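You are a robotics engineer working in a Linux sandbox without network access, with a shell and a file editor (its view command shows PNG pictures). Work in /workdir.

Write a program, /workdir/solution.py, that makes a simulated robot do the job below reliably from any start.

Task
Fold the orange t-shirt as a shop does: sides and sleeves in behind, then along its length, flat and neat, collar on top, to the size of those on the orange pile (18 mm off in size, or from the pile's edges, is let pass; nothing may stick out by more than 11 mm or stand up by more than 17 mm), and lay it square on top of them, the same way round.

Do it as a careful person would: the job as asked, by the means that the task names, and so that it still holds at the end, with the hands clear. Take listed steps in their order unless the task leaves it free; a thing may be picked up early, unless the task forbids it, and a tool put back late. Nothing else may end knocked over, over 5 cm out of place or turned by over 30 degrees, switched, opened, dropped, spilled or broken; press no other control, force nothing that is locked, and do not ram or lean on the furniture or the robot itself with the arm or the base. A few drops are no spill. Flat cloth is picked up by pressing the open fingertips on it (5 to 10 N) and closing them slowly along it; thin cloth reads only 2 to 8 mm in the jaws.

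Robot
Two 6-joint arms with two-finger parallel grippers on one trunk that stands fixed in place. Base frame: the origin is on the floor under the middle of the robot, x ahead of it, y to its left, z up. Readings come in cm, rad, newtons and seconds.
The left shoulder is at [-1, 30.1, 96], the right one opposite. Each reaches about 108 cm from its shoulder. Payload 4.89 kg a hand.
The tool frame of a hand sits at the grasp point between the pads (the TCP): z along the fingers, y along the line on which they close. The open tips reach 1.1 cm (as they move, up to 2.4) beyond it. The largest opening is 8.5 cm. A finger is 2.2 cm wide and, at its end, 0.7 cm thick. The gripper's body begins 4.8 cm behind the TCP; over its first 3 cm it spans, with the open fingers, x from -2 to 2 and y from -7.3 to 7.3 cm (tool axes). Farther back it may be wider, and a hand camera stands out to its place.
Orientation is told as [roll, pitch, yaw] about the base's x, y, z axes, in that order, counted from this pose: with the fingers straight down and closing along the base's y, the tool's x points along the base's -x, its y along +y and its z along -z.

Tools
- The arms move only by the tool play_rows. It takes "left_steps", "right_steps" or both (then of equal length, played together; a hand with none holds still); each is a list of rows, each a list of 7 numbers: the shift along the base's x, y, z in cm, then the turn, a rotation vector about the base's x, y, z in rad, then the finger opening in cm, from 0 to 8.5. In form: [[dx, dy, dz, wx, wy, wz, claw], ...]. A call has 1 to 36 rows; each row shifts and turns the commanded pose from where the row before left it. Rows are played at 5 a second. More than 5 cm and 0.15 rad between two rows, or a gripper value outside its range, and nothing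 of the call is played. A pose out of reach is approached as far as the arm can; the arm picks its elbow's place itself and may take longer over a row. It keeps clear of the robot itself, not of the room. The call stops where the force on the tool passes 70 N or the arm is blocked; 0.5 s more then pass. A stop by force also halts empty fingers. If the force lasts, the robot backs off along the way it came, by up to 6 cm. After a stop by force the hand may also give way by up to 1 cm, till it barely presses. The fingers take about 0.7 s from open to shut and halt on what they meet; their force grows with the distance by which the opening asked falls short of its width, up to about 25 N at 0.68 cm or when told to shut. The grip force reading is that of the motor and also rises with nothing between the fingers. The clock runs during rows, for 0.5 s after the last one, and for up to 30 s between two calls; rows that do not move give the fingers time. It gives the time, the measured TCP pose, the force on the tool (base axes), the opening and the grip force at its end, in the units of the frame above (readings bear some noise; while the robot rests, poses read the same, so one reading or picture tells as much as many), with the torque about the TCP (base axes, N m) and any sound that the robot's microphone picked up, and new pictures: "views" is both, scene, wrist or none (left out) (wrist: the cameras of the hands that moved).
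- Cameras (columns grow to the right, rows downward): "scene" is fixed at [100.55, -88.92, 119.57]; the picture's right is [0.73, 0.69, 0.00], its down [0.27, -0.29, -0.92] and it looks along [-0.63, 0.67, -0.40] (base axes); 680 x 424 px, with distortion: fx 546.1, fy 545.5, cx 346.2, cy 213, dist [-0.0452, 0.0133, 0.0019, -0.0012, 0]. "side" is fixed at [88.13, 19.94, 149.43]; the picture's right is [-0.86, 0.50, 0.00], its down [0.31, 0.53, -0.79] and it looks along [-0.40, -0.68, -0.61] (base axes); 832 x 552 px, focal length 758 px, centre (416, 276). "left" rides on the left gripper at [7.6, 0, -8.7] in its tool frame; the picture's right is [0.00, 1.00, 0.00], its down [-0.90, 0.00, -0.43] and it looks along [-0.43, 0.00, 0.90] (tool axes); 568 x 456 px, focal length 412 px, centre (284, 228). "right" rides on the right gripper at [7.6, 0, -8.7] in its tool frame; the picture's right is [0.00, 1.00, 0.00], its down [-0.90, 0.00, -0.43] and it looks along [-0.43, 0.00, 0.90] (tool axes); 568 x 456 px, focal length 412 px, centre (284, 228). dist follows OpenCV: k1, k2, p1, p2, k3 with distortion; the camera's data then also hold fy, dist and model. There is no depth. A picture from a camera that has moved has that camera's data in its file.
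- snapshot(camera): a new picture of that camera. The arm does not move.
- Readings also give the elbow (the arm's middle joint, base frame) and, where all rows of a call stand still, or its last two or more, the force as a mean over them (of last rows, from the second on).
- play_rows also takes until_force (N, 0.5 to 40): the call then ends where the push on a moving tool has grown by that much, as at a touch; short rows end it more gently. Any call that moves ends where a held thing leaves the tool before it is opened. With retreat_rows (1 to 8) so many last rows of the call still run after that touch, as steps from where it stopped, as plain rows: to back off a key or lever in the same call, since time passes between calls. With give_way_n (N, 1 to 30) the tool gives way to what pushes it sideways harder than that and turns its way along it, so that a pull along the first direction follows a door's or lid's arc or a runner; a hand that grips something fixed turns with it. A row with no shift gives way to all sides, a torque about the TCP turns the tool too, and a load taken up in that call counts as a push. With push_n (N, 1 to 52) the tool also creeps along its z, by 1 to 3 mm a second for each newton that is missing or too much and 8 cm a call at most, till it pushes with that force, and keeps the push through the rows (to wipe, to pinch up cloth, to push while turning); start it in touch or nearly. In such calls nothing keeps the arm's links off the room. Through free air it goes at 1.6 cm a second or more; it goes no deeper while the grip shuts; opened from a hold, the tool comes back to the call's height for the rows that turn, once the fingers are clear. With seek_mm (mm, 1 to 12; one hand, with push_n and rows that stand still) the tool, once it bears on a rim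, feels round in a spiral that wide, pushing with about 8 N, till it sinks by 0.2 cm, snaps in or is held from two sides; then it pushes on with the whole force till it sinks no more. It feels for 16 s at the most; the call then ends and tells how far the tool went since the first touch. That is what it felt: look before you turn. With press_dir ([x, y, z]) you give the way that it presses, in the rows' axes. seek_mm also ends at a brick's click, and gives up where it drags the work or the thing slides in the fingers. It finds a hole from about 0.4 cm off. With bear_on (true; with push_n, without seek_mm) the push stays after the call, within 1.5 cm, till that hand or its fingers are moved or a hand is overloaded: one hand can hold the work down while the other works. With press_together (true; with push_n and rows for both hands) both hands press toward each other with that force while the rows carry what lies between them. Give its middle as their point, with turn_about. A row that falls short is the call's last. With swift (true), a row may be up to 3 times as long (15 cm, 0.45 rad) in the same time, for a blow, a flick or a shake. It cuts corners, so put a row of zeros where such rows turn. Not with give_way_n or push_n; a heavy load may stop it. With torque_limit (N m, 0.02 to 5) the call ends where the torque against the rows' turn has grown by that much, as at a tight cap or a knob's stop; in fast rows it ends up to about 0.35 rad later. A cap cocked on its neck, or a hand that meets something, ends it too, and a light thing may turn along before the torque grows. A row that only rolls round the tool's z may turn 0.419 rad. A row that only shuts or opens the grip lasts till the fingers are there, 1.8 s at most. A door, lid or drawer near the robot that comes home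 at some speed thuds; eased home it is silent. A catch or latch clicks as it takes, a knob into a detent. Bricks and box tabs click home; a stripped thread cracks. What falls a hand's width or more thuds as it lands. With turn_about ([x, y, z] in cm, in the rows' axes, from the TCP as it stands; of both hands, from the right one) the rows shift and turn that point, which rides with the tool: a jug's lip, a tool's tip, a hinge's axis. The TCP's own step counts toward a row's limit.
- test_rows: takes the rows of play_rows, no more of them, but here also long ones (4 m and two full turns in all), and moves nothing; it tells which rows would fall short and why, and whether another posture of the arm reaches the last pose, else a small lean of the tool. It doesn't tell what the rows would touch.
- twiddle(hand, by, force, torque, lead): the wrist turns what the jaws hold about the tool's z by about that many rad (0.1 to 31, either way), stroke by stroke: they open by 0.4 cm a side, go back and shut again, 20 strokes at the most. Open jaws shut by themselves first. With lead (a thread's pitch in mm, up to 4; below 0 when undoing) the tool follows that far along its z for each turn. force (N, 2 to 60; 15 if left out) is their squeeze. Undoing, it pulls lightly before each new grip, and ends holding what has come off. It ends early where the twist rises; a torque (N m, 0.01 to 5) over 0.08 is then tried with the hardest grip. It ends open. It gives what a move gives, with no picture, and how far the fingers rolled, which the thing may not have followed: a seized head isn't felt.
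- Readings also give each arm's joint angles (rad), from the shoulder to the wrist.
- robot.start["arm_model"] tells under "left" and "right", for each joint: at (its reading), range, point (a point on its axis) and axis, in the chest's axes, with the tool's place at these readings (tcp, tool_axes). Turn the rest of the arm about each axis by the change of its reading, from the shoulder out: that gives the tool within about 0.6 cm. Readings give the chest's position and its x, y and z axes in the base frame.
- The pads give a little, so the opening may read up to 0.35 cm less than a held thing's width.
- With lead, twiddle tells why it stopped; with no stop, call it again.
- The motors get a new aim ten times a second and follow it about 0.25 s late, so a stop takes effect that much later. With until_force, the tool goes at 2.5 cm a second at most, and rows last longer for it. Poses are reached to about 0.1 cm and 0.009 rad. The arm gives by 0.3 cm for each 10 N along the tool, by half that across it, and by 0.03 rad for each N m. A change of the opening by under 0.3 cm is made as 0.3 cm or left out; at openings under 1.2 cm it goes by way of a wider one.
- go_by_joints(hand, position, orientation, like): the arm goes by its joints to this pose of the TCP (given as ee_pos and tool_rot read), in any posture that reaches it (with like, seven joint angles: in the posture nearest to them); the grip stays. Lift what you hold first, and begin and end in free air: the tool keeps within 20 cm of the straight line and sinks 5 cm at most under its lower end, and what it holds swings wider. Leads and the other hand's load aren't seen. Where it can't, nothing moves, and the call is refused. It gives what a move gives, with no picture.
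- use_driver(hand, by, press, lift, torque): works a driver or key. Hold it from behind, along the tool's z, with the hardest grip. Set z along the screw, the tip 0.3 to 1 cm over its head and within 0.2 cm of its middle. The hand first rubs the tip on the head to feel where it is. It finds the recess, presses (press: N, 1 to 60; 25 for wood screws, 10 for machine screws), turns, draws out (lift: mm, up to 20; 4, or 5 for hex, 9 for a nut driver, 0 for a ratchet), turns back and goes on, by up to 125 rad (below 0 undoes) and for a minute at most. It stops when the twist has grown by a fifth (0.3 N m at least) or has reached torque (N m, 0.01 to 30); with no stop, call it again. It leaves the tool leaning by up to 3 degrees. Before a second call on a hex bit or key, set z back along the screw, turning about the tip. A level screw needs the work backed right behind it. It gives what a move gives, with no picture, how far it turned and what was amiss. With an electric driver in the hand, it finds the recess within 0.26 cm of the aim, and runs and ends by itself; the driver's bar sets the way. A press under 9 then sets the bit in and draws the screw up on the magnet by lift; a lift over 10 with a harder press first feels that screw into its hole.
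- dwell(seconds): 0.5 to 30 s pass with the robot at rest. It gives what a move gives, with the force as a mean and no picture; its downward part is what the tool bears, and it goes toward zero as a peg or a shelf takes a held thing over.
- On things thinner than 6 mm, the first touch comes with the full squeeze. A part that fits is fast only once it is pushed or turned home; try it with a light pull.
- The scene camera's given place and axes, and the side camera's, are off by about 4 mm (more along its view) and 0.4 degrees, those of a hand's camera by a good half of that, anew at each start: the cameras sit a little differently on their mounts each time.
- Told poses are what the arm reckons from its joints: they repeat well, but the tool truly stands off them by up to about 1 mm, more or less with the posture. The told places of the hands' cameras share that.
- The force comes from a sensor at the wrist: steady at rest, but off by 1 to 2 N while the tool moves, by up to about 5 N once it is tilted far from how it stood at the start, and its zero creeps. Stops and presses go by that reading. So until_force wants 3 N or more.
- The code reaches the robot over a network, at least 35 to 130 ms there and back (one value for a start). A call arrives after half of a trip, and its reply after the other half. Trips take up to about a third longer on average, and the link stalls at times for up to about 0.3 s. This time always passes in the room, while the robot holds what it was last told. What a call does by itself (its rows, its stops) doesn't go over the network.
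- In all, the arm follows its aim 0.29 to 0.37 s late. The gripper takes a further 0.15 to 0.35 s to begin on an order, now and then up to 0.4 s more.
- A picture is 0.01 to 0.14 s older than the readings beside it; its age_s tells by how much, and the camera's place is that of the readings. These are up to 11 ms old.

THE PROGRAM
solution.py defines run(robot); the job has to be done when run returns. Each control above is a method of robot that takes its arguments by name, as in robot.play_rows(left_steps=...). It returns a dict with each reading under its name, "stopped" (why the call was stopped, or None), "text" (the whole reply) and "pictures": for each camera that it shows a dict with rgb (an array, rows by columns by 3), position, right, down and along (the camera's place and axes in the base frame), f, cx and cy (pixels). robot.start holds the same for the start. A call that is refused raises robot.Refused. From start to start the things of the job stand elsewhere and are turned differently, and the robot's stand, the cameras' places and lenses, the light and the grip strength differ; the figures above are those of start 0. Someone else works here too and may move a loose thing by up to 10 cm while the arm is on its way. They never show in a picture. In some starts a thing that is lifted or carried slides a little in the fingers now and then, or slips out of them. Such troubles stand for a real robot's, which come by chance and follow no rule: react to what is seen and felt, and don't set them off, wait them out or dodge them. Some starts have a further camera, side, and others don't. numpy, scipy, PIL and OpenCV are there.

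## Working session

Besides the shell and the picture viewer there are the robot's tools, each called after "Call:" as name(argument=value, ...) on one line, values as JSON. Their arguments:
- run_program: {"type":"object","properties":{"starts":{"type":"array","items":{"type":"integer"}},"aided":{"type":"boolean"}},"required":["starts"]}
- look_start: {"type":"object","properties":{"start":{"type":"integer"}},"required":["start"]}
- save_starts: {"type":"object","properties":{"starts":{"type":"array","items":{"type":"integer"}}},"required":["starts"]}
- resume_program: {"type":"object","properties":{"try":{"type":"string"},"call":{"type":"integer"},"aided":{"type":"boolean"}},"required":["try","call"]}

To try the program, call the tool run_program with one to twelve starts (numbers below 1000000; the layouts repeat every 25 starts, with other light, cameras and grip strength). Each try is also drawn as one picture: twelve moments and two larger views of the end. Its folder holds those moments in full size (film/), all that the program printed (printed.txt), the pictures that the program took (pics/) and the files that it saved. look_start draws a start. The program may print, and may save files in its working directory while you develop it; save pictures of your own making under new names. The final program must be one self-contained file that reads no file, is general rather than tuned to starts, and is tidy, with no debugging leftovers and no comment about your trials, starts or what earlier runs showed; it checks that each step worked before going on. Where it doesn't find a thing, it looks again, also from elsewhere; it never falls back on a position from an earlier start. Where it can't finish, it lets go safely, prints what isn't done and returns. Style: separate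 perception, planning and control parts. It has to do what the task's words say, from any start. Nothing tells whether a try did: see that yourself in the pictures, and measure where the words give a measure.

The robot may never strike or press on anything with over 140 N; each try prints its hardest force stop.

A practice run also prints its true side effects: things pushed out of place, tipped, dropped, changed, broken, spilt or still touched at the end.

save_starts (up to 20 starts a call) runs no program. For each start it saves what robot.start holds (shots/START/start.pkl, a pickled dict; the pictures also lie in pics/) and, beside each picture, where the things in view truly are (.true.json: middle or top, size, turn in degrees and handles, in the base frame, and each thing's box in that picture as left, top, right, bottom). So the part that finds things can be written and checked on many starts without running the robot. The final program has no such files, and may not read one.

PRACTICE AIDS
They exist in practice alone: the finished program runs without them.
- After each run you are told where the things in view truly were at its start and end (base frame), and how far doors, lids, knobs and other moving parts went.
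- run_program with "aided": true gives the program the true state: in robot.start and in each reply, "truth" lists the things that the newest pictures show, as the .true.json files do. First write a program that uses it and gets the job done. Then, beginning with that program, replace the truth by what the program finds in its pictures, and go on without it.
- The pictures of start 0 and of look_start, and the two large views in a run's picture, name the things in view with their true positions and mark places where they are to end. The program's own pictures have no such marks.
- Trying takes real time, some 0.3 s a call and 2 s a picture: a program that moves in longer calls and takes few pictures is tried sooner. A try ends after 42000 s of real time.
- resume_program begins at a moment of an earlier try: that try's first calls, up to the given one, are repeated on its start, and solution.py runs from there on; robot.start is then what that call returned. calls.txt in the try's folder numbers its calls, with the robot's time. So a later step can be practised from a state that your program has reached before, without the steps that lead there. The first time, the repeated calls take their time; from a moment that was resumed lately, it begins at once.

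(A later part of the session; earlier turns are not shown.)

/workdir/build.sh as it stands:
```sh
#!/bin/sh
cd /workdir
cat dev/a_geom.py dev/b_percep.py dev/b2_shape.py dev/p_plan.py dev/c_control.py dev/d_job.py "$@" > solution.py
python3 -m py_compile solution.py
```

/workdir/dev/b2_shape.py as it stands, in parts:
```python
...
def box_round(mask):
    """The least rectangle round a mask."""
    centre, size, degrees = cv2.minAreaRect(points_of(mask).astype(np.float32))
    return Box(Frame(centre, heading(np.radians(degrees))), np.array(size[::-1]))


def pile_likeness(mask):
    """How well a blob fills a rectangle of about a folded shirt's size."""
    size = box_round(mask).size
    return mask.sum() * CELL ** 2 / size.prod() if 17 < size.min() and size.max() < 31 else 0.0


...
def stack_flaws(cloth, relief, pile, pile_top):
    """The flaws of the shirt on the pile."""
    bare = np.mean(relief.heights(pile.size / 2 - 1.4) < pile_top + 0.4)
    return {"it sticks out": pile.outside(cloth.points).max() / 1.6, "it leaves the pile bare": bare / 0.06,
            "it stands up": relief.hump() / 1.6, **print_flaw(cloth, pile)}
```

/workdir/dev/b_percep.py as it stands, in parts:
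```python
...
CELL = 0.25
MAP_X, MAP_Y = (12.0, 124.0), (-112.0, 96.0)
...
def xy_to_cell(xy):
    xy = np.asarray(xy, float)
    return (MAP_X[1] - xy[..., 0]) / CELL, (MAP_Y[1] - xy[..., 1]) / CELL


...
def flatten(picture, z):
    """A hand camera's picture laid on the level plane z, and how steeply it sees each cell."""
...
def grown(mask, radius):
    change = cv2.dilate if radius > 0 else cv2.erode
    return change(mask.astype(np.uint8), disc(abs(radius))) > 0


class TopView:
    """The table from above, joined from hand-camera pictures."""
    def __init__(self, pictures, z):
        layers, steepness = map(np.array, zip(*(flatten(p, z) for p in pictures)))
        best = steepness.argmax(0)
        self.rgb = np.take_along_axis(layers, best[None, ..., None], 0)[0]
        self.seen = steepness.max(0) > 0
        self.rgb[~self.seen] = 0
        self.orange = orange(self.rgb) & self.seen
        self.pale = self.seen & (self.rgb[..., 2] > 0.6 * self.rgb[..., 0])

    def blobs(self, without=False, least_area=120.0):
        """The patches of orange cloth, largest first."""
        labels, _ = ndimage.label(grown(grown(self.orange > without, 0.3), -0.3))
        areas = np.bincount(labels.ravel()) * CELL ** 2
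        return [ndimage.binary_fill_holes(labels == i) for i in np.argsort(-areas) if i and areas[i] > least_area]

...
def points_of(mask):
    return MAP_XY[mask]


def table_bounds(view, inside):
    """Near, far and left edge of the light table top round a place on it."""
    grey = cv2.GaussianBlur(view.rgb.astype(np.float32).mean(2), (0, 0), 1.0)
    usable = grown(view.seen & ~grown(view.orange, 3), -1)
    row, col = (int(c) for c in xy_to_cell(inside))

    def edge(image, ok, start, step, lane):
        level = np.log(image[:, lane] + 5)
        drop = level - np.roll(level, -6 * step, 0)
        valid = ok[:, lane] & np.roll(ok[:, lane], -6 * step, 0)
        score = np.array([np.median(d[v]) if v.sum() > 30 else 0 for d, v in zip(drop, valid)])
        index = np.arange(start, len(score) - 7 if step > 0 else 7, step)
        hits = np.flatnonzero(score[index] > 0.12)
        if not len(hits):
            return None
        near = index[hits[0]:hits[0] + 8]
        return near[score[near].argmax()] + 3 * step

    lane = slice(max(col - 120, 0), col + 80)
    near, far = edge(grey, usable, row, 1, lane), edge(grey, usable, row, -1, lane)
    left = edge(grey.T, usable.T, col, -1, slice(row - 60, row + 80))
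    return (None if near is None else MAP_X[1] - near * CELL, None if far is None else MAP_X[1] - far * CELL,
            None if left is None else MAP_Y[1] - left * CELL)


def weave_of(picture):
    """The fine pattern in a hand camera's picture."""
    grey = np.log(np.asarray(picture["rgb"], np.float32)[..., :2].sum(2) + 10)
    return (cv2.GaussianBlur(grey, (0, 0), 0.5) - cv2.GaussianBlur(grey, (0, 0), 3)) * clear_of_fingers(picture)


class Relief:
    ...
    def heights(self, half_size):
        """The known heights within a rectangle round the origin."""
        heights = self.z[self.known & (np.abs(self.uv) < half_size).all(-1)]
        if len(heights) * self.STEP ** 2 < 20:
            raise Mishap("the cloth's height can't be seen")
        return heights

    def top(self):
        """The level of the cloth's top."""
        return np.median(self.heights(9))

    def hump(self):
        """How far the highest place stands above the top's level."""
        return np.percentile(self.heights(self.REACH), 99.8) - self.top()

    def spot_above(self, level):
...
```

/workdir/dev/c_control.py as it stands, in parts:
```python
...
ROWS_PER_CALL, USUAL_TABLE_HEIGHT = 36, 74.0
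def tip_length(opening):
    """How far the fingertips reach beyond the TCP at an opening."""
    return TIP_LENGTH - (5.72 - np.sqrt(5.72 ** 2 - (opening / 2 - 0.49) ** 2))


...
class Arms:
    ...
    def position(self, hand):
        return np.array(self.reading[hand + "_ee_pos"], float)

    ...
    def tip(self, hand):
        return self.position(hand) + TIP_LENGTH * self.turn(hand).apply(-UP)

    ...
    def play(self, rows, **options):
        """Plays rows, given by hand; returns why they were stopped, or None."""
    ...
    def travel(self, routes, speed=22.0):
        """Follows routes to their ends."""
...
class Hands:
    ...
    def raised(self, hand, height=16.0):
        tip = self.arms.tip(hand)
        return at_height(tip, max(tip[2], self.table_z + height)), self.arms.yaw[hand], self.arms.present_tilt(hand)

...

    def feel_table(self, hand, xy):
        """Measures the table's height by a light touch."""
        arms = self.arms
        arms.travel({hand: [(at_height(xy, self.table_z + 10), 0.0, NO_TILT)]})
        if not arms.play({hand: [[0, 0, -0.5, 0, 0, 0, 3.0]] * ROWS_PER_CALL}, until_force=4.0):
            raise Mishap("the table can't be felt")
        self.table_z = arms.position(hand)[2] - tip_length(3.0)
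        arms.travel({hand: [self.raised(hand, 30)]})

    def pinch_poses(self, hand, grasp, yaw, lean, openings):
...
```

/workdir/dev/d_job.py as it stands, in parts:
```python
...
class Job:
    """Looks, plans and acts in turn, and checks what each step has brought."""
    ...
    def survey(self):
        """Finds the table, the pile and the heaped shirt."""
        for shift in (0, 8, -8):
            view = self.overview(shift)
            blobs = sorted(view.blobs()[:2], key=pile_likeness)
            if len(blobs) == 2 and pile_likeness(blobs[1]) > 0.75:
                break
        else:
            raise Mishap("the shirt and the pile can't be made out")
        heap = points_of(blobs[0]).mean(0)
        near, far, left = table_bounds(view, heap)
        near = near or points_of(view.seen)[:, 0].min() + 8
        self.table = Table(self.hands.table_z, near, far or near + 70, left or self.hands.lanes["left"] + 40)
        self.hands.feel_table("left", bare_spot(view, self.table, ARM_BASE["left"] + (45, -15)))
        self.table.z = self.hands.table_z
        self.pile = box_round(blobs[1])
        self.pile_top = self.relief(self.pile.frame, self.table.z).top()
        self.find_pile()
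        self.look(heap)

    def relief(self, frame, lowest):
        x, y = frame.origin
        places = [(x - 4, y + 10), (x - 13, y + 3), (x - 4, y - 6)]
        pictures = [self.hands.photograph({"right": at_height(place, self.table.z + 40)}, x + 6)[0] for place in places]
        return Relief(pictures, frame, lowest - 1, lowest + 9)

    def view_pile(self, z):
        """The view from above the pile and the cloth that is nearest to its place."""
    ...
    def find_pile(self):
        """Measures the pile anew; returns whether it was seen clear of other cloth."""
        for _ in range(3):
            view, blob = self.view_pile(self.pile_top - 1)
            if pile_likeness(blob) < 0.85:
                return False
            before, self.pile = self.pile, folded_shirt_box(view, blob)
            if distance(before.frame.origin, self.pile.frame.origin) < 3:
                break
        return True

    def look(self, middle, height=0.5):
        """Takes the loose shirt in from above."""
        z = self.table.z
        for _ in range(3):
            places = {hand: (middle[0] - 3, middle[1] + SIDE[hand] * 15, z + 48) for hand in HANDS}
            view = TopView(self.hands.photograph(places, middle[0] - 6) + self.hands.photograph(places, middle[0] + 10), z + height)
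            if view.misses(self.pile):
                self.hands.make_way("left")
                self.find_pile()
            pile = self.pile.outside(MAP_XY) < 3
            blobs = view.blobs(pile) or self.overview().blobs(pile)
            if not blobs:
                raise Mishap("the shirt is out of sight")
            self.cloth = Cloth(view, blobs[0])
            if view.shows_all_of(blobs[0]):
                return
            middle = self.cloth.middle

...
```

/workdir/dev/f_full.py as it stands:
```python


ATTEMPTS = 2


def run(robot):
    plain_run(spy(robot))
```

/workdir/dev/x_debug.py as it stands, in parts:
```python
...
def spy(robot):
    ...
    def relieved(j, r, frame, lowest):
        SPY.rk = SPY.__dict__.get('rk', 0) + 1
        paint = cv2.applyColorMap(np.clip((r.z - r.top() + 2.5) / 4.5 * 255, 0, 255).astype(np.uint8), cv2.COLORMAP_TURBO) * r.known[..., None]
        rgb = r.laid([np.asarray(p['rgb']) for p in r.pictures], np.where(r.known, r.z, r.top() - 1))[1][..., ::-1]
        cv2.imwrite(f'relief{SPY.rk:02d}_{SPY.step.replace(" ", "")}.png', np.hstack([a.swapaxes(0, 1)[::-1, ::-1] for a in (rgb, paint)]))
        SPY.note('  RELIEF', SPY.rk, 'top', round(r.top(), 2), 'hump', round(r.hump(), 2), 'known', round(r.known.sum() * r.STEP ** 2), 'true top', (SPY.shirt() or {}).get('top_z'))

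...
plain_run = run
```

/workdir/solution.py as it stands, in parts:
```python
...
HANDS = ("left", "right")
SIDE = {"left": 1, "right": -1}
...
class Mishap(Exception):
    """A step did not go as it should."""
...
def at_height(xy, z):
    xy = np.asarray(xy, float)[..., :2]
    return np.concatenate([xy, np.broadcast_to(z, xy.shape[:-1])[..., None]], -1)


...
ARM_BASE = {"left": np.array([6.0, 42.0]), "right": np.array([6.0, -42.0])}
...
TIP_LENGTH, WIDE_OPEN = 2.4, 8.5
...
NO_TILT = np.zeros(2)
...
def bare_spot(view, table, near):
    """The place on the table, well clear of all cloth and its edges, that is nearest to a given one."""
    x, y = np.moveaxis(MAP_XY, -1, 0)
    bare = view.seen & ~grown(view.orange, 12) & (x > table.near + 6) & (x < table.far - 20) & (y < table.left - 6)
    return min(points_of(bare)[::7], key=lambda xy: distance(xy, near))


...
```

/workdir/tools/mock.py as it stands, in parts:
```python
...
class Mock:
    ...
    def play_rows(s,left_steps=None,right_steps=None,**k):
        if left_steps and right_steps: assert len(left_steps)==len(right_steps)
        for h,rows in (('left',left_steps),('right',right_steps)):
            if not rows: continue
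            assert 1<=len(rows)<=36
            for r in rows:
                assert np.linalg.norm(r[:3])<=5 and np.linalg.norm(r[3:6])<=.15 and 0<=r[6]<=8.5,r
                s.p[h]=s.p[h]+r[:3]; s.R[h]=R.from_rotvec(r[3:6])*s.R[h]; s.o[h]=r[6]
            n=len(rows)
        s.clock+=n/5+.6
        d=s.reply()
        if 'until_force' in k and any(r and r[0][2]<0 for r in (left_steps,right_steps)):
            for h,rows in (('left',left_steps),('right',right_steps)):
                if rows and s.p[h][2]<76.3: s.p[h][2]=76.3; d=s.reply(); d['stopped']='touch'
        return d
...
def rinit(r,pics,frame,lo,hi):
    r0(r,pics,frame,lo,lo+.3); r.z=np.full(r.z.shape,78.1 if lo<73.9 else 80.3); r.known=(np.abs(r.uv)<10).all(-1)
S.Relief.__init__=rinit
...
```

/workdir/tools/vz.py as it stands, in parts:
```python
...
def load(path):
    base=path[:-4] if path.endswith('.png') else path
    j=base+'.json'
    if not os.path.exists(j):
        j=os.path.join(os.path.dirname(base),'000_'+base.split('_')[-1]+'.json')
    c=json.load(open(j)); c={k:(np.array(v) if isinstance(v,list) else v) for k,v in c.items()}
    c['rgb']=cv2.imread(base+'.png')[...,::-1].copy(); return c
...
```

View /workdir/view/m.jpg

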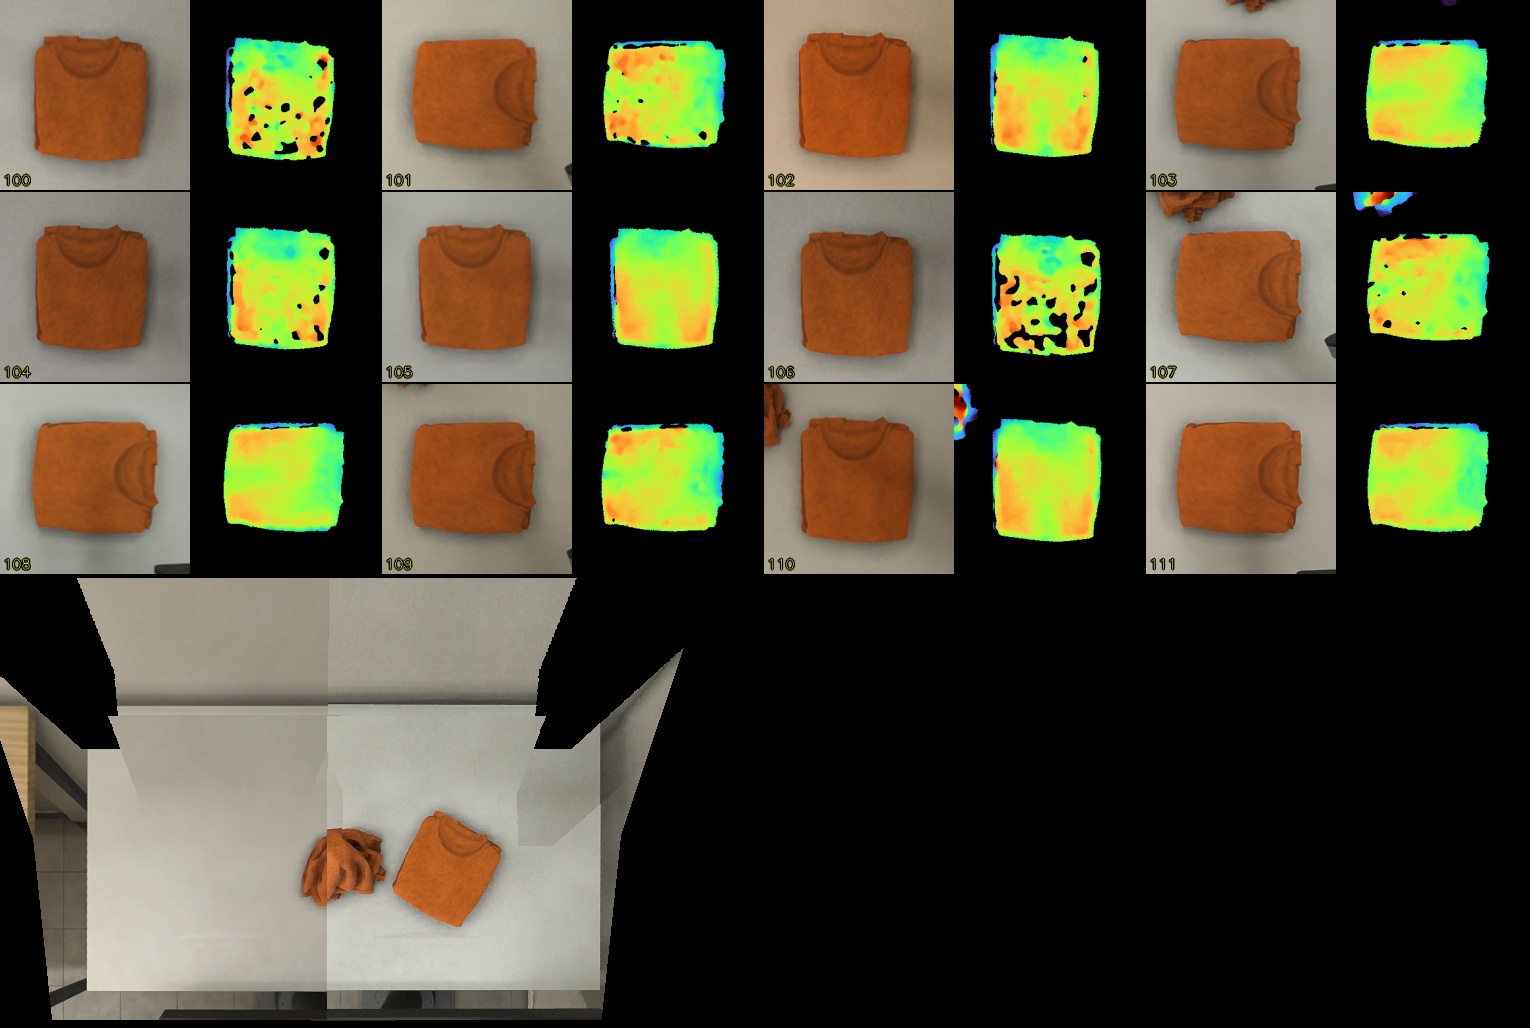

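```bash
cd /workdir && python3 - <<'E'
import sys; sys.path.insert(0,'/tmp'); from sub import sub
b=open('dev/b_percep.py').read()
i,j=b.index('def table_bounds'),b.index('def weave_of')
b=b[:i]+'''def table_bounds(view, inside):
    """Near, far and left edge of the light table top round a place on it; None for one that isn't seen."""
    brightness = np.log(np.array([cv2.GaussianBlur(layer.mean(2), (0, 0), 1.0) for layer in view.layers]) + 5)
    brightness[~np.array([grown(seen & ~grown(view.orange, 3), -1) for seen in view.covered])] = np.nan
    row, col = (int(c) for c in xy_to_cell(inside))

    def edge(lanes, start, step):
        drops = (lanes - np.roll(lanes, -6 * step, 0)).reshape(len(lanes), -1)
        score = np.array([np.nanmedian(drop) if np.isfinite(drop).sum() > 30 else 0 for drop in drops])
        index = np.arange(start, len(score) - 7 if step > 0 else 7, step)
        hits = np.flatnonzero(score[index] > 0.12)
        if not len(hits):
            return None
        first = index[hits[0]:hits[0] + 8]
        return first[score[first].argmax()] + 3 * step

    lengthwise = np.moveaxis(brightness[:, :, max(col - 120, 0):col + 80], 1, 0)
    crosswise = np.moveaxis(brightness[:, max(row - 60, 0):row + 80], 2, 0)
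    edges = ((MAP_X, edge(lengthwise, row, 1)), (MAP_X, edge(lengthwise, row, -1)), (MAP_Y, edge(crosswise, col, -1)))
    return [None if cell is None else limits[1] - cell * CELL for limits, cell in edges]


'''+b[j:]
open('dev/b_percep.py','w').write(b)
sub('dev/b_percep.py','''        layers, steepness = map(np.array, zip(*(flatten(p, z) for p in pictures)))
        best = steepness.argmax(0)
        self.rgb = np.take_along_axis(layers, best[None, ..., None], 0)[0]
        self.seen = steepness.max(0) > 0
''','''        self.layers, steepness = map(np.array, zip(*(flatten(p, z) for p in pictures)))
        self.rgb = np.take_along_axis(self.layers, steepness.argmax(0)[None, ..., None], 0)[0]
        self.covered = steepness > 0
        self.seen = self.covered.any(0)
''','''    def hump(self):
        """How far the highest place stands above the top's level."""
        return np.percentile(self.heights(self.REACH), 99.8) - self.top()
''','''    def hump(self, size):
        """How far the highest place of a folded shirt stands above the level of its top."""
        return np.percentile(self.heights(size / 2 + 1), 99.8) - self.top()
''')
sub('dev/b2_shape.py',"relief.hump() / 1.6","relief.hump(pile.size) / 1.6","pile_top + 0.4)","pile_top + 0.2)")
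sub('dev/c_control.py','''    def feel_table(self, hand, xy):
        """Measures the table's height by a light touch."""
        arms = self.arms
        arms.travel({hand: [(at_height(xy, self.table_z + 10), 0.0, NO_TILT)]})
        if not arms.play({hand: [[0, 0, -0.5, 0, 0, 0, 3.0]] * ROWS_PER_CALL}, until_force=4.0):
            raise Mishap("the table can't be felt")
        self.table_z = arms.position(hand)[2] - tip_length(3.0)
        arms.travel({hand: [self.raised(hand, 30)]})
''','''    def feel(self, hand, xy):
        """The level of what lies at a place, by a light touch."""
        arms = self.arms
        arms.grip[hand] = 3.0
        arms.travel({hand: [(at_height(xy, self.table_z + height), 0.0, NO_TILT) for height in (22, 10)]})
        touched = arms.play({hand: [[0, 0, -0.5, 0, 0, 0, 3.0]] * ROWS_PER_CALL}, until_force=4.0)
        z = arms.tip(hand)[2] + TIP_LENGTH - tip_length(3.0)
        arms.travel({hand: [self.raised(hand, 30)]})
        if not touched:
            raise Mishap("the table can't be felt")
        return z
''')
sub('dev/d_job.py','''        self.hands.feel_table("left", bare_spot(view, self.table, ARM_BASE["left"] + (45, -15)))
        self.table.z = self.hands.table_z
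        self.pile = box_round(blobs[1])
        self.pile_top = self.relief(self.pile.frame, self.table.z).top()
        self.find_pile()
''','''        self.table.z = self.hands.table_z = self.hands.feel("left", bare_spot(view, self.table, ARM_BASE["left"] + (45, -15)))
        self.pile = box_round(blobs[1])
        self.pile_top = self.hands.feel("right", self.pile.frame.origin)
        self.find_pile()
''',"self.view_pile(self.pile_top - 1)","self.view_pile(self.pile_top - 1.2)",".hump() / 1.6",".hump(package.size) / 1.6",
"places = {hand: (middle[0] - 3, middle[1] + SIDE[hand] * 15, z + 48) for hand in HANDS}","places = {hand: (middle[0] - 3, SIDE[hand] * max(SIDE[hand] * middle[1] + 15, -8), z + 48) for hand in HANDS}")
sub('dev/x_debug.py',"round(r.hump(), 2)","round(r.hump(j.pile.size), 2)")
sub('tools/mock.py',"if rows and s.p[h][2]<76.3: s.p[h][2]=76.3;","fl=76.3+4.1*(np.linalg.norm(s.p[h][:2]-s.c)<8)\n                if rows and s.p[h][2]<fl: s.p[h][2]=fl;","78.1 if lo<73.9 else 80.3","76.3 if lo<73.9 else 80.3")
E
./build.sh dev/x_debug.py dev/f_full.py && python3 tools/mock.py 1; ./build.sh dev/x_debug.py dev/f_survey.py; python3 - <<'E'
import sys,glob; sys.path.insert(0,'tools'); sys.path.insert(0,'.')
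from vz import *
import solution as S
for d in sorted(glob.glob('runs/033*')):
    fs=[f for f in sorted(glob.glob(d+'/pics/*.png')) if '000' not in f][:4]
    v=S.TopView([load(f) for f in fs],74.5); b=sorted(v.blobs()[:2],key=S.pile_likeness)
    print(d,S.table_bounds(v,S.points_of(b[0]).mean(0)),[round(S.pile_likeness(x),2) for x in b])
E
```

```text
The shirt lies folded on the pile.
ok 1 233 6
runs/033_start100 [np.float64(45.75), np.float64(116.75), np.float64(20.5)] [np.float64(0.7), np.float64(0.8)]
runs/033_start101 [np.float64(25.75), np.float64(97.75), np.float64(65.5)] [np.float64(0.79), np.float64(0.93)]
runs/033_start102 [np.float64(20.75), np.float64(92.0), np.float64(69.5)] [np.float64(0.78), np.float64(0.92)]
runs/033_start103 [np.float64(31.0), np.float64(102.0), np.float64(55.0)] [np.float64(0.69), np.float64(0.93)]
runs/033_start104 [np.float64(21.0), np.float64(92.0), np.float64(60.0)] [np.float64(0.74), np.float64(0.93)]
runs/033_start105 [np.float64(21.0), np.float64(92.25), np.float64(64.5)] [np.float64(0.78), np.float64(0.93)]
runs/033_start106 [np.float64(45.5), np.float64(117.25), np.float64(69.75)] [0.0, np.float64(0.92)]
runs/033_start107 [np.float64(21.0), np.float64(92.0), np.float64(74.5)] [np.float64(0.73), np.float64(0.93)]
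runs/033_start108 [np.float64(21.25), np.float64(92.75), np.float64(70.25)] [np.float64(0.77), np.float64(0.94)]
runs/033_start109 [np.float64(31.0), np.float64(102.25), np.float64(74.75)] [np.float64(0.73), np.float64(0.93)]
runs/033_start110 [np.float64(30.5), np.float64(101.5), np.float64(64.25)] [0.0, np.float64(0.93)]
runs/033_start111 [np.float64(30.5), np.float64(102.25), np.float64(64.5)] [np.float64(0.78), np.float64(0.93)]
```

Call:
run_program(starts=[112,113,114,115,116,117,118,119,120,121,122,125])

```text
start 112: the program ran to its end; ended at 34 s after 21 calls; force stops 0; side effects: none; picture: runs/034_start112/film.png
truly, at the start (base frame, cm): orange t-shirt middle [78.1, 22.9, 77.5], its own corners (two of the hem, then the upper outer ends) [[70.5, 20.3, 74.2], [76.9, 24.8, 74.1], [83.3, 14.3, 74.1], [69.8, 27.4, 74.3]], the middle of its top edge [88.7, 21.5, 74.2], 17% lying open
truly, at the end (base frame, cm): orange t-shirt middle [78.1, 22.9, 77.5], its own corners (two of the hem, then the upper outer ends) [[70.5, 20.3, 74.2], [76.9, 24.8, 74.1], [83.3, 14.3, 74.1], [69.8, 27.4, 74.3]], the middle of its top edge [88.7, 21.5, 74.2], 17% lying open
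  PILE True [ 80.7 -10.2] -64.3 [21.1 23.5] top 78.08 Table(z=np.float64(74.07991046732339), near=np.float64(45.25), far=np.float64(117.0), left=np.float64(79.75))
  LOOK 1 survey area 312

start 113: the program ran to its end; ended at 34 s after 21 calls; force stops 0; side effects: none; picture: runs/034_start113/film.png
truly, at the start (base frame, cm): orange t-shirt middle [60.9, -5.1, 77.5], its own corners (two of the hem, then the upper outer ends) [[53.2, -2.7, 74.2], [61.0, -2.8, 74.1], [60.0, -15.1, 74.1], [56.9, 3.4, 74.3]], the middle of its top edge [68.6, -12.5, 74.2], 17% lying open; folded orange t-shirt middle [56.1, -29.5, 77.1], turned -100.0 degrees; folded orange t-shirt middle [57.1, -29.9, 75.0], turned -103.0 degrees
truly, at the end (base frame, cm): orange t-shirt middle [60.9, -5.1, 77.5], its own corners (two of the hem, then the upper outer ends) [[53.2, -2.7, 74.2], [61.0, -2.8, 74.1], [60.0, -15.1, 74.1], [56.9, 3.4, 74.3]], the middle of its top edge [68.6, -12.5, 74.2], 17% lying open; folded orange t-shirt middle [56.1, -29.5, 77.1], turned -100.0 degrees
  PILE True [ 55.9 -29.7] -99.5 [20.9 23.5] top 78.03 Table(z=np.float64(74.04989126741619), near=np.float64(25.5), far=np.float64(97.25), left=np.float64(60.5))
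  LOOK 1 survey area 303

start 114: the program ran to its end; ended at 32 s after 21 calls; force stops 0; side effects: none; picture: runs/034_start114/film.png
truly, at the start (base frame, cm): orange t-shirt middle [58.5, -2.4, 77.5], its own corners (two of the hem, then the upper outer ends) [[50.4, -2.7, 74.2], [57.8, -0.2, 74.1], [61.1, -12.1, 74.1], [51.7, 4.3, 74.3]], the middle of its top edge [68.2, -6.7, 74.2], 17% lying open; folded orange t-shirt middle [52.0, -32.1, 77.1], turned -61.0 degrees; folded orange t-shirt middle [52.6, -31.3, 75.0], turned -64.0 degrees
truly, at the end (base frame, cm): orange t-shirt middle [58.5, -2.4, 77.5], its own corners (two of the hem, then the upper outer ends) [[50.4, -2.7, 74.2], [57.8, -0.2, 74.1], [61.1, -12.1, 74.1], [51.7, 4.3, 74.3]], the middle of its top edge [68.2, -6.7, 74.2], 17% lying open; folded orange t-shirt middle [52.0, -32.1, 77.1], turned -61.0 degrees; folded orange t-shirt middle [52.6, -31.3, 75.0], turned -64.0 degrees
  PILE True [ 52.1 -32.3] -60.4 [20.9 23.4] top 78.04 Table(z=np.float64(74.0598972673827), near=np.float64(26.0), far=np.float64(97.5), left=np.float64(59.75))
  LOOK 1 survey area 291

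start 115: the program ran to its end; ended at 34 s after 21 calls; force stops 0; side effects: none; picture: runs/034_start115/film.png
truly, at the start (base frame, cm): orange t-shirt middle [55.7, -5.2, 77.5], its own corners (two of the hem, then the upper outer ends) [[47.8, -3.6, 74.2], [55.6, -2.9, 74.1], [56.0, -15.2, 74.1], [50.7, 2.9, 74.3]], the middle of its top edge [64.2, -11.7, 74.2], 17% lying open; folded orange t-shirt middle [50.7, -39.7, 77.1], turned -87.0 degrees; folded orange t-shirt middle [51.8, -39.1, 75.0], turned -89.0 degrees
truly, at the end (base frame, cm): orange t-shirt middle [55.7, -5.2, 77.5], its own corners (two of the hem, then the upper outer ends) [[47.8, -3.6, 74.2], [55.6, -2.9, 74.1], [56.0, -15.2, 74.1], [50.7, 2.9, 74.3]], the middle of its top edge [64.2, -11.7, 74.2], 17% lying open; folded orange t-shirt middle [50.8, -39.7, 77.1], turned -87.0 degrees; folded orange t-shirt middle [51.8, -39.1, 75.0], turned -89.0 degrees
  PILE True [ 50.4 -40.2] -86.1 [21.  23.6] top 77.9 Table(z=np.float64(74.01988046744589), near=np.float64(25.5), far=np.float64(97.0), left=np.float64(60.5))
  LOOK 1 survey area 311

start 116: the program ran to its end; ended at 34 s after 21 calls; force stops 0; side effects: none; picture: runs/034_start116/film.png
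truly, at the start (base frame, cm): orange t-shirt middle [70.0, 2.9, 77.5], its own corners (two of the hem, then the upper outer ends) [[62.4, 0.1, 74.2], [68.7, 4.8, 74.1], [75.5, -5.5, 74.1], [61.5, 7.1, 74.3]], the middle of its top edge [80.6, 1.8, 74.2], 17% lying open; folded orange t-shirt middle [55.4, -34.8, 77.1], turned -109.0 degrees; folded orange t-shirt middle [56.4, -34.6, 75.0], turned -112.0 degrees
truly, at the end (base frame, cm): orange t-shirt middle [70.0, 2.9, 77.5], its own corners (two of the hem, then the upper outer ends) [[62.4, 0.1, 74.2], [68.7, 4.8, 74.1], [75.5, -5.5, 74.1], [61.5, 7.1, 74.3]], the middle of its top edge [80.6, 1.8, 74.2], 17% lying open; folded orange t-shirt middle [55.4, -34.8, 77.1], turned -109.0 degrees
  PILE True [ 54.7 -35. ] -109.3 [21.  23.5] top 78.11 Table(z=np.float64(74.03990566738499), near=np.float64(35.5), far=np.float64(106.5), left=np.float64(59.5))
  LOOK 1 survey area 298

start 117: the program ran to its end; ended at 33 s after 21 calls; force stops 0; side effects: none; picture: runs/034_start117/film.png
truly, at the start (base frame, cm): orange t-shirt middle [61.2, -3.1, 77.5], its own corners (two of the hem, then the upper outer ends) [[53.2, -1.7, 74.2], [61.0, -0.8, 74.1], [61.6, -13.1, 74.1], [56.1, 4.9, 74.3]], the middle of its top edge [69.8, -9.4, 74.2], 17% lying open; folded orange t-shirt middle [64.8, -41.2, 77.1], turned -113.0 degrees; folded orange t-shirt middle [65.8, -40.8, 75.0], turned -115.0 degrees
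truly, at the end (base frame, cm): orange t-shirt middle [61.2, -3.1, 77.5], its own corners (two of the hem, then the upper outer ends) [[53.2, -1.7, 74.2], [61.0, -0.8, 74.1], [61.6, -13.1, 74.1], [56.1, 4.9, 74.3]], the middle of its top edge [69.8, -9.4, 74.2], 17% lying open
  PILE True [ 64.4 -41. ] -111.8 [20.8 23.4] top 77.99 Table(z=np.float64(74.06993926708819), near=np.float64(36.0), far=np.float64(106.5), left=np.float64(59.75))
  LOOK 1 survey area 289

start 118: the program ran to its end; ended at 33 s after 21 calls; force stops 0; side effects: none; picture: runs/034_start118/film.png
truly, at the start (base frame, cm): orange t-shirt middle [62.1, 1.6, 77.5], its own corners (two of the hem, then the upper outer ends) [[54.0, 1.3, 74.2], [61.4, 3.8, 74.1], [64.7, -8.1, 74.1], [55.3, 8.3, 74.3]], the middle of its top edge [71.8, -2.7, 74.2], 17% lying open; folded orange t-shirt middle [52.2, -33.2, 77.1], turned -75.0 degrees; folded orange t-shirt middle [53.2, -31.9, 75.0], turned -77.0 degrees
truly, at the end (base frame, cm): orange t-shirt middle [62.1, 1.6, 77.5], its own corners (two of the hem, then the upper outer ends) [[54.0, 1.3, 74.2], [61.4, 3.8, 74.1], [64.7, -8.1, 74.1], [55.3, 8.3, 74.3]], the middle of its top edge [71.8, -2.7, 74.2], 17% lying open; folded orange t-shirt middle [52.2, -33.2, 77.1], turned -75.0 degrees
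  PILE True [ 51.9 -33.4] -74.1 [20.6 23. ] top 78.08 Table(z=np.float64(74.0498996673819), near=np.float64(25.75), far=np.float64(96.75), left=np.float64(65.0))
  LOOK 1 survey area 297

start 119: the program ran to its end; ended at 34 s after 21 calls; force stops 0; side effects: none; picture: runs/034_start119/film.png
truly, at the start (base frame, cm): orange t-shirt middle [54.4, -9.5, 77.5], its own corners (two of the hem, then the upper outer ends) [[46.3, -9.1, 74.2], [53.9, -7.2, 74.1], [56.1, -19.3, 74.1], [48.2, -2.2, 74.3]], the middle of its top edge [63.7, -14.6, 74.2], 17% lying open; folded orange t-shirt middle [48.5, -36.8, 77.1], turned -90.0 degrees; folded orange t-shirt middle [49.4, -36.5, 75.0], turned -93.0 degrees
truly, at the end (base frame, cm): orange t-shirt middle [54.4, -9.5, 77.5], its own corners (two of the hem, then the upper outer ends) [[46.3, -9.1, 74.2], [53.9, -7.2, 74.1], [56.1, -19.3, 74.1], [48.2, -2.2, 74.3]], the middle of its top edge [63.7, -14.6, 74.2], 17% lying open; folded orange t-shirt middle [48.5, -36.8, 77.1], turned -90.0 degrees; folded orange t-shirt middle [49.4, -36.5, 75.0], turned -93.0 degrees
  PILE True [ 48.2 -37.1] -88.9 [20.9 23.5] top 78.11 Table(z=np.float64(74.00991406724268), near=np.float64(21.0), far=np.float64(92.0), left=np.float64(55.5))
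  LOOK 1 survey area 307

start 120: the program ran to its end; ended at 34 s after 21 calls; force stops 0; side effects: none; picture: runs/034_start120/film.png
truly, at the start (base frame, cm): orange t-shirt middle [62.0, -2.6, 77.5], its own corners (two of the hem, then the upper outer ends) [[54.4, 0.2, 74.2], [62.3, -0.3, 74.1], [60.8, -12.5, 74.1], [58.3, 6.2, 74.3]], the middle of its top edge [69.4, -10.2, 74.2], 17% lying open; folded orange t-shirt middle [58.0, -30.4, 77.1], turned -106.0 degrees; folded orange t-shirt middle [58.9, -30.4, 75.0], turned -109.0 degrees
truly, at the end (base frame, cm): orange t-shirt middle [62.0, -2.6, 77.5], its own corners (two of the hem, then the upper outer ends) [[54.4, 0.2, 74.2], [62.3, -0.3, 74.1], [60.8, -12.5, 74.1], [58.3, 6.2, 74.3]], the middle of its top edge [69.4, -10.2, 74.2], 17% lying open; folded orange t-shirt middle [58.0, -30.4, 77.1], turned -106.0 degrees
  PILE True [ 58.  -30.5] -105.4 [20.9 23.6] top 78.12 Table(z=np.float64(74.04990566738499), near=np.float64(30.75), far=np.float64(102.25), left=np.float64(54.75))
  LOOK 1 survey area 303

start 121: the program ran to its end; ended at 33 s after 21 calls; force stops 0; side effects: none; picture: runs/034_start121/film.png
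truly, at the start (base frame, cm): orange t-shirt middle [64.3, -7.8, 77.5], its own corners (two of the hem, then the upper outer ends) [[56.5, -6.0, 74.2], [64.3, -5.5, 74.1], [64.2, -17.8, 74.1], [59.7, 0.4, 74.3]], the middle of its top edge [72.5, -14.6, 74.2], 17% lying open; folded orange t-shirt middle [65.4, -46.0, 77.1], turned -98.0 degrees; folded orange t-shirt middle [66.3, -46.4, 75.0], turned -100.0 degrees
truly, at the end (base frame, cm): orange t-shirt middle [64.3, -7.8, 77.5], its own corners (two of the hem, then the upper outer ends) [[56.5, -6.0, 74.2], [64.3, -5.5, 74.1], [64.2, -17.8, 74.1], [59.7, 0.4, 74.3]], the middle of its top edge [72.5, -14.6, 74.2], 17% lying open
  PILE True [ 65.2 -46.2] -96.5 [20.9 23.6] top 78.22 Table(z=np.float64(74.01990566738499), near=np.float64(30.5), far=np.float64(101.5), left=np.float64(54.75))
  LOOK 1 survey area 308

start 122: the program ran to its end; ended at 33 s after 21 calls; force stops 0; side effects: none; picture: runs/034_start122/film.png
truly, at the start (base frame, cm): orange t-shirt middle [59.7, -5.4, 77.5], its own corners (two of the hem, then the upper outer ends) [[51.7, -4.6, 74.2], [59.4, -3.1, 74.1], [60.9, -15.3, 74.1], [54.0, 2.2, 74.3]], the middle of its top edge [68.7, -11.0, 74.2], 17% lying open; folded orange t-shirt middle [62.5, -41.4, 77.1], turned -109.0 degrees; folded orange t-shirt middle [63.5, -41.3, 75.0], turned -112.0 degrees
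truly, at the end (base frame, cm): orange t-shirt middle [59.7, -5.4, 77.5], its own corners (two of the hem, then the upper outer ends) [[51.7, -4.6, 74.2], [59.4, -3.1, 74.1], [60.9, -15.3, 74.1], [54.0, 2.2, 74.3]], the middle of its top edge [68.7, -11.0, 74.2], 17% lying open
  PILE True [ 62.  -41.3] -108.4 [20.8 23.4] top 78.07 Table(z=np.float64(74.04987566744748), near=np.float64(26.25), far=np.float64(97.5), left=np.float64(59.75))
  LOOK 1 survey area 293

start 125: the program ran to its end; ended at 36 s after 21 calls; force stops 0; side effects: none; picture: runs/034_start125/film.png
truly, at the start (base frame, cm): orange t-shirt middle [75.2, -42.0, 77.5], its own corners (two of the hem, then the upper outer ends) [[67.1, -41.8, 74.2], [74.6, -39.8, 74.1], [77.1, -51.8, 74.1], [68.9, -34.9, 74.3]], the middle of its top edge [84.6, -47.0, 74.2], 17% lying open
truly, at the end (base frame, cm): orange t-shirt middle [75.2, -42.0, 77.5], its own corners (two of the hem, then the upper outer ends) [[67.1, -41.8, 74.2], [74.6, -39.8, 74.1], [77.1, -51.8, 74.1], [68.9, -34.9, 74.3]], the middle of its top edge [84.6, -47.0, 74.2], 17% lying open
  PILE True [ 75.7 -79.7] -77.3 [21.  23.4] top 78.07 Table(z=np.float64(74.03989486742188), near=np.float64(45.75), far=np.float64(117.0), left=np.float64(20.25))
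  LOOK 1 survey area 302
```

```bash
cd /workdir && python3 - <<'E'
import sys; sys.path.insert(0,'/tmp'); from sub import sub
sub('dev/d_job.py',"for shift in (0, 8, -8):","for shift in (0, -9, 9):","pile_likeness(blobs[1]) > 0.75:","pile_likeness(blobs[1]) > 0.85:")
open('dev/f_full.py','w').write('''

ATTEMPTS = 2


def run(robot):
    robot = spy(robot)
    old = Job.demand
    def demand(j, flaws):
        j.leeway = 1.6
        old(j, flaws)
    Job.demand = demand
    plain_run(robot)
''')
E
./build.sh dev/x_debug.py dev/f_full.py && python3 tools/mock.py 21
```

```text
The shirt lies folded on the pile.
ok 21 237 6
```

Call:
run_program(starts=[127,130,132,137,146,129], aided=true)

```text
start 127: the program ran to its end; ended at 656 s after 303 calls; force stops 0; side effects: none; picture: runs/035_start127/film.png
truly, at the start (base frame, cm): orange t-shirt middle [52.3, 17.0, 77.5], its own corners (two of the hem, then the upper outer ends) [[44.3, 16.1, 74.2], [51.5, 19.1, 74.1], [55.5, 7.5, 74.1], [45.2, 23.2, 74.3]], the middle of its top edge [62.3, 13.3, 74.2], 17% lying open; folded orange t-shirt middle [55.5, -30.7, 77.1], turned -73.0 degrees; folded orange t-shirt middle [56.5, -29.4, 75.0], turned -75.0 degrees
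truly, at the end (base frame, cm): orange t-shirt middle [55.5, -31.7, 79.3], its own corners (two of the hem, then the upper outer ends) [[61.1, -18.8, 78.8], [64.3, -34.3, 79.8], [57.1, -26.5, 79.9], [56.6, -34.4, 78.7]], the middle of its top edge [65.4, -26.9, 79.3], 27% lying open; folded orange t-shirt middle [55.5, -30.7, 77.1], turned -73.0 degrees
Attempt 1 fell short: it stands up.
The shirt lies folded on the pile.

start 130: the program ran to its end; ended at 596 s after 257 calls; force stops 0; side effects: none; picture: runs/035_start130/film.png
truly, at the start (base frame, cm): orange t-shirt middle [53.8, 8.0, 77.5], its own corners (two of the hem, then the upper outer ends) [[45.8, 8.1, 74.2], [53.3, 10.2, 74.1], [55.9, -1.8, 74.1], [47.5, 15.0, 74.3]], the middle of its top edge [63.3, 3.1, 74.2], 17% lying open; folded orange t-shirt middle [49.9, -28.7, 77.1], turned -80.0 degrees; folded orange t-shirt middle [51.1, -27.5, 75.0], turned -83.0 degrees
truly, at the end (base frame, cm): orange t-shirt middle [41.5, 17.0, 75.5], its own corners (two of the hem, then the upper outer ends) [[61.9, 27.8, 75.0], [57.0, 31.4, 77.9], [26.1, 12.7, 76.8], [36.2, 8.0, 74.1]], the middle of its top edge [23.7, 5.5, 76.0], 31% lying open; folded orange t-shirt middle [49.9, -28.7, 77.1], turned -80.0 degrees; folded orange t-shirt middle [51.1, -27.5, 75.0], turned -83.0 degrees
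Attempt 1 fell short: the left side is uneven.
Attempt 2 fell short: stopped in row 1 (left hand): the arm was blocked (arm near the other arm); the commanded pose is now the measured one.
The shirt is not folded on the pile as asked: stopped in row 1 (left hand): the arm was blocked (arm near the other arm); the commanded pose is now the measured one.

start 132: the program ran to its end; ended at 642 s after 324 calls; force stops 0; side effects: none; picture: runs/035_start132/film.png
truly, at the start (base frame, cm): orange t-shirt middle [52.0, 10.2, 77.5], its own corners (two of the hem, then the upper outer ends) [[44.8, 13.8, 74.2], [52.5, 12.4, 74.1], [49.6, 0.5, 74.1], [49.4, 19.3, 74.3]], the middle of its top edge [58.4, 1.7, 74.2], 18% lying open; folded orange t-shirt middle [50.9, -16.0, 77.1], turned -117.0 degrees; folded orange t-shirt middle [51.9, -15.5, 75.0], turned -120.0 degrees
truly, at the end (base frame, cm): orange t-shirt middle [49.5, -16.3, 79.5], its own corners (two of the hem, then the upper outer ends) [[62.0, -17.1, 78.8], [58.2, -25.3, 79.6], [48.4, -12.7, 78.8], [49.9, -21.6, 80.3]], the middle of its top edge [59.1, -22.5, 79.5], 27% lying open; folded orange t-shirt middle [50.9, -16.0, 77.1], turned -117.0 degrees; folded orange t-shirt middle [51.9, -15.5, 75.0], turned -120.0 degrees
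Attempt 1 fell short: the left side is uneven.
The shirt lies folded on the pile.

start 137: the program ran to its end; ended at 352 s after 188 calls; force stops 0; side effects: none; picture: runs/035_start137/film.png
truly, at the start (base frame, cm): orange t-shirt middle [78.1, 22.9, 77.5], its own corners (two of the hem, then the upper outer ends) [[70.5, 20.3, 74.2], [76.9, 24.8, 74.1], [83.3, 14.3, 74.1], [69.8, 27.4, 74.3]], the middle of its top edge [88.7, 21.5, 74.2], 17% lying open; folded orange t-shirt middle [80.7, -10.3, 77.1], turned -65.0 degrees; folded orange t-shirt middle [81.5, -9.5, 75.0], turned -67.0 degrees
truly, at the end (base frame, cm): orange t-shirt middle [73.4, 24.1, 74.4], its own corners (two of the hem, then the upper outer ends) [[98.4, 9.9, 76.2], [96.1, 42.5, 75.2], [56.1, 43.4, 75.2], [63.6, -1.4, 74.5]], the middle of its top edge [52.3, 22.8, 74.2], 91% lying open
Attempt 1 fell short: a place is out of reach.
Attempt 2 fell short: stopped in row 1 (left hand): the arm was blocked (arm near the other arm); the commanded pose is now the measured one.
The shirt is not folded on the pile as asked: stopped in row 1 (left hand): the arm was blocked (arm near the other arm); the commanded pose is now the measured one.

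start 146: the program ran to its end; ended at 309 s after 147 calls; force stops 0; side effects: none; picture: runs/035_start146/film.png
truly, at the start (base frame, cm): orange t-shirt middle [64.3, -7.8, 77.5], its own corners (two of the hem, then the upper outer ends) [[56.5, -6.0, 74.2], [64.3, -5.5, 74.1], [64.2, -17.9, 74.1], [59.7, 0.4, 74.3]], the middle of its top edge [72.5, -14.6, 74.2], 17% lying open; folded orange t-shirt middle [65.3, -46.0, 77.1], turned -98.0 degrees; folded orange t-shirt middle [66.3, -46.4, 75.0], turned -100.0 degrees
truly, at the end (base frame, cm): orange t-shirt middle [65.0, -46.8, 79.4], its own corners (two of the hem, then the upper outer ends) [[76.3, -43.9, 79.9], [75.7, -51.7, 79.9], [65.0, -41.7, 79.0], [67.7, -50.7, 80.1]], the middle of its top edge [76.1, -48.5, 79.4], 26% lying open
The shirt lies folded on the pile.

start 129: the program ran to its end; ended at 393 s after 178 calls; force stops 0; side effects: none; picture: runs/035_start129/film.png
truly, at the start (base frame, cm): orange t-shirt middle [57.4, -4.6, 77.5], its own corners (two of the hem, then the upper outer ends) [[49.4, -3.3, 74.2], [57.1, -2.3, 74.1], [58.0, -14.6, 74.1], [52.1, 3.3, 74.3]], the middle of its top edge [66.1, -10.7, 74.2], 17% lying open; folded orange t-shirt middle [49.4, -38.6, 77.1], turned -85.0 degrees; folded orange t-shirt middle [50.7, -37.8, 75.0], turned -88.0 degrees
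truly, at the end (base frame, cm): orange t-shirt middle [48.5, -39.1, 79.3], its own corners (two of the hem, then the upper outer ends) [[59.5, -29.9, 80.0], [58.4, -41.6, 80.0], [49.3, -34.8, 80.2], [47.1, -41.9, 78.7]], the middle of its top edge [59.5, -38.3, 79.8], 28% lying open; folded orange t-shirt middle [49.5, -38.6, 77.1], turned -85.0 degrees
The shirt lies folded on the pile.
```

```bash
cd /workdir && ls && wc -l dev/*.py solution.py && ls runs | tail -30
```

```text
__pycache__
build.sh
dev
old
pics
runs
shots
solution.py
start0
tools
view
    87 dev/a_geom.py
   277 dev/b2_shape.py
   170 dev/b_percep.py
   244 dev/c_control.py
   190 dev/d_job.py
    15 dev/e1.py
   128 dev/e10.py
     5 dev/e2.py
   138 dev/e3.py
    54 dev/e4.py
    74 dev/e5.py
    24 dev/e6.py
    61 dev/e7.py
    62 dev/e8.py
    28 dev/e9.py
    13 dev/f_full.py
     8 dev/f_survey.py
   111 dev/job0.py
   120 dev/job1.py
    41 dev/lib0.py
   458 dev/p_plan.py
   126 dev/x_debug.py
  1565 solution.py
  3999 total
033_start100
033_start101
033_start102
033_start103
033_start104
033_start105
033_start106
033_start107
033_start108
033_start109
033_start110
033_start111
034_start112
034_start113
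034_start114
034_start115
034_start116
034_start117
034_start118
034_start119
034_start120
034_start121
034_start122
034_start125
035_start127
035_start129
035_start130
035_start132
035_start137
035_start146
```

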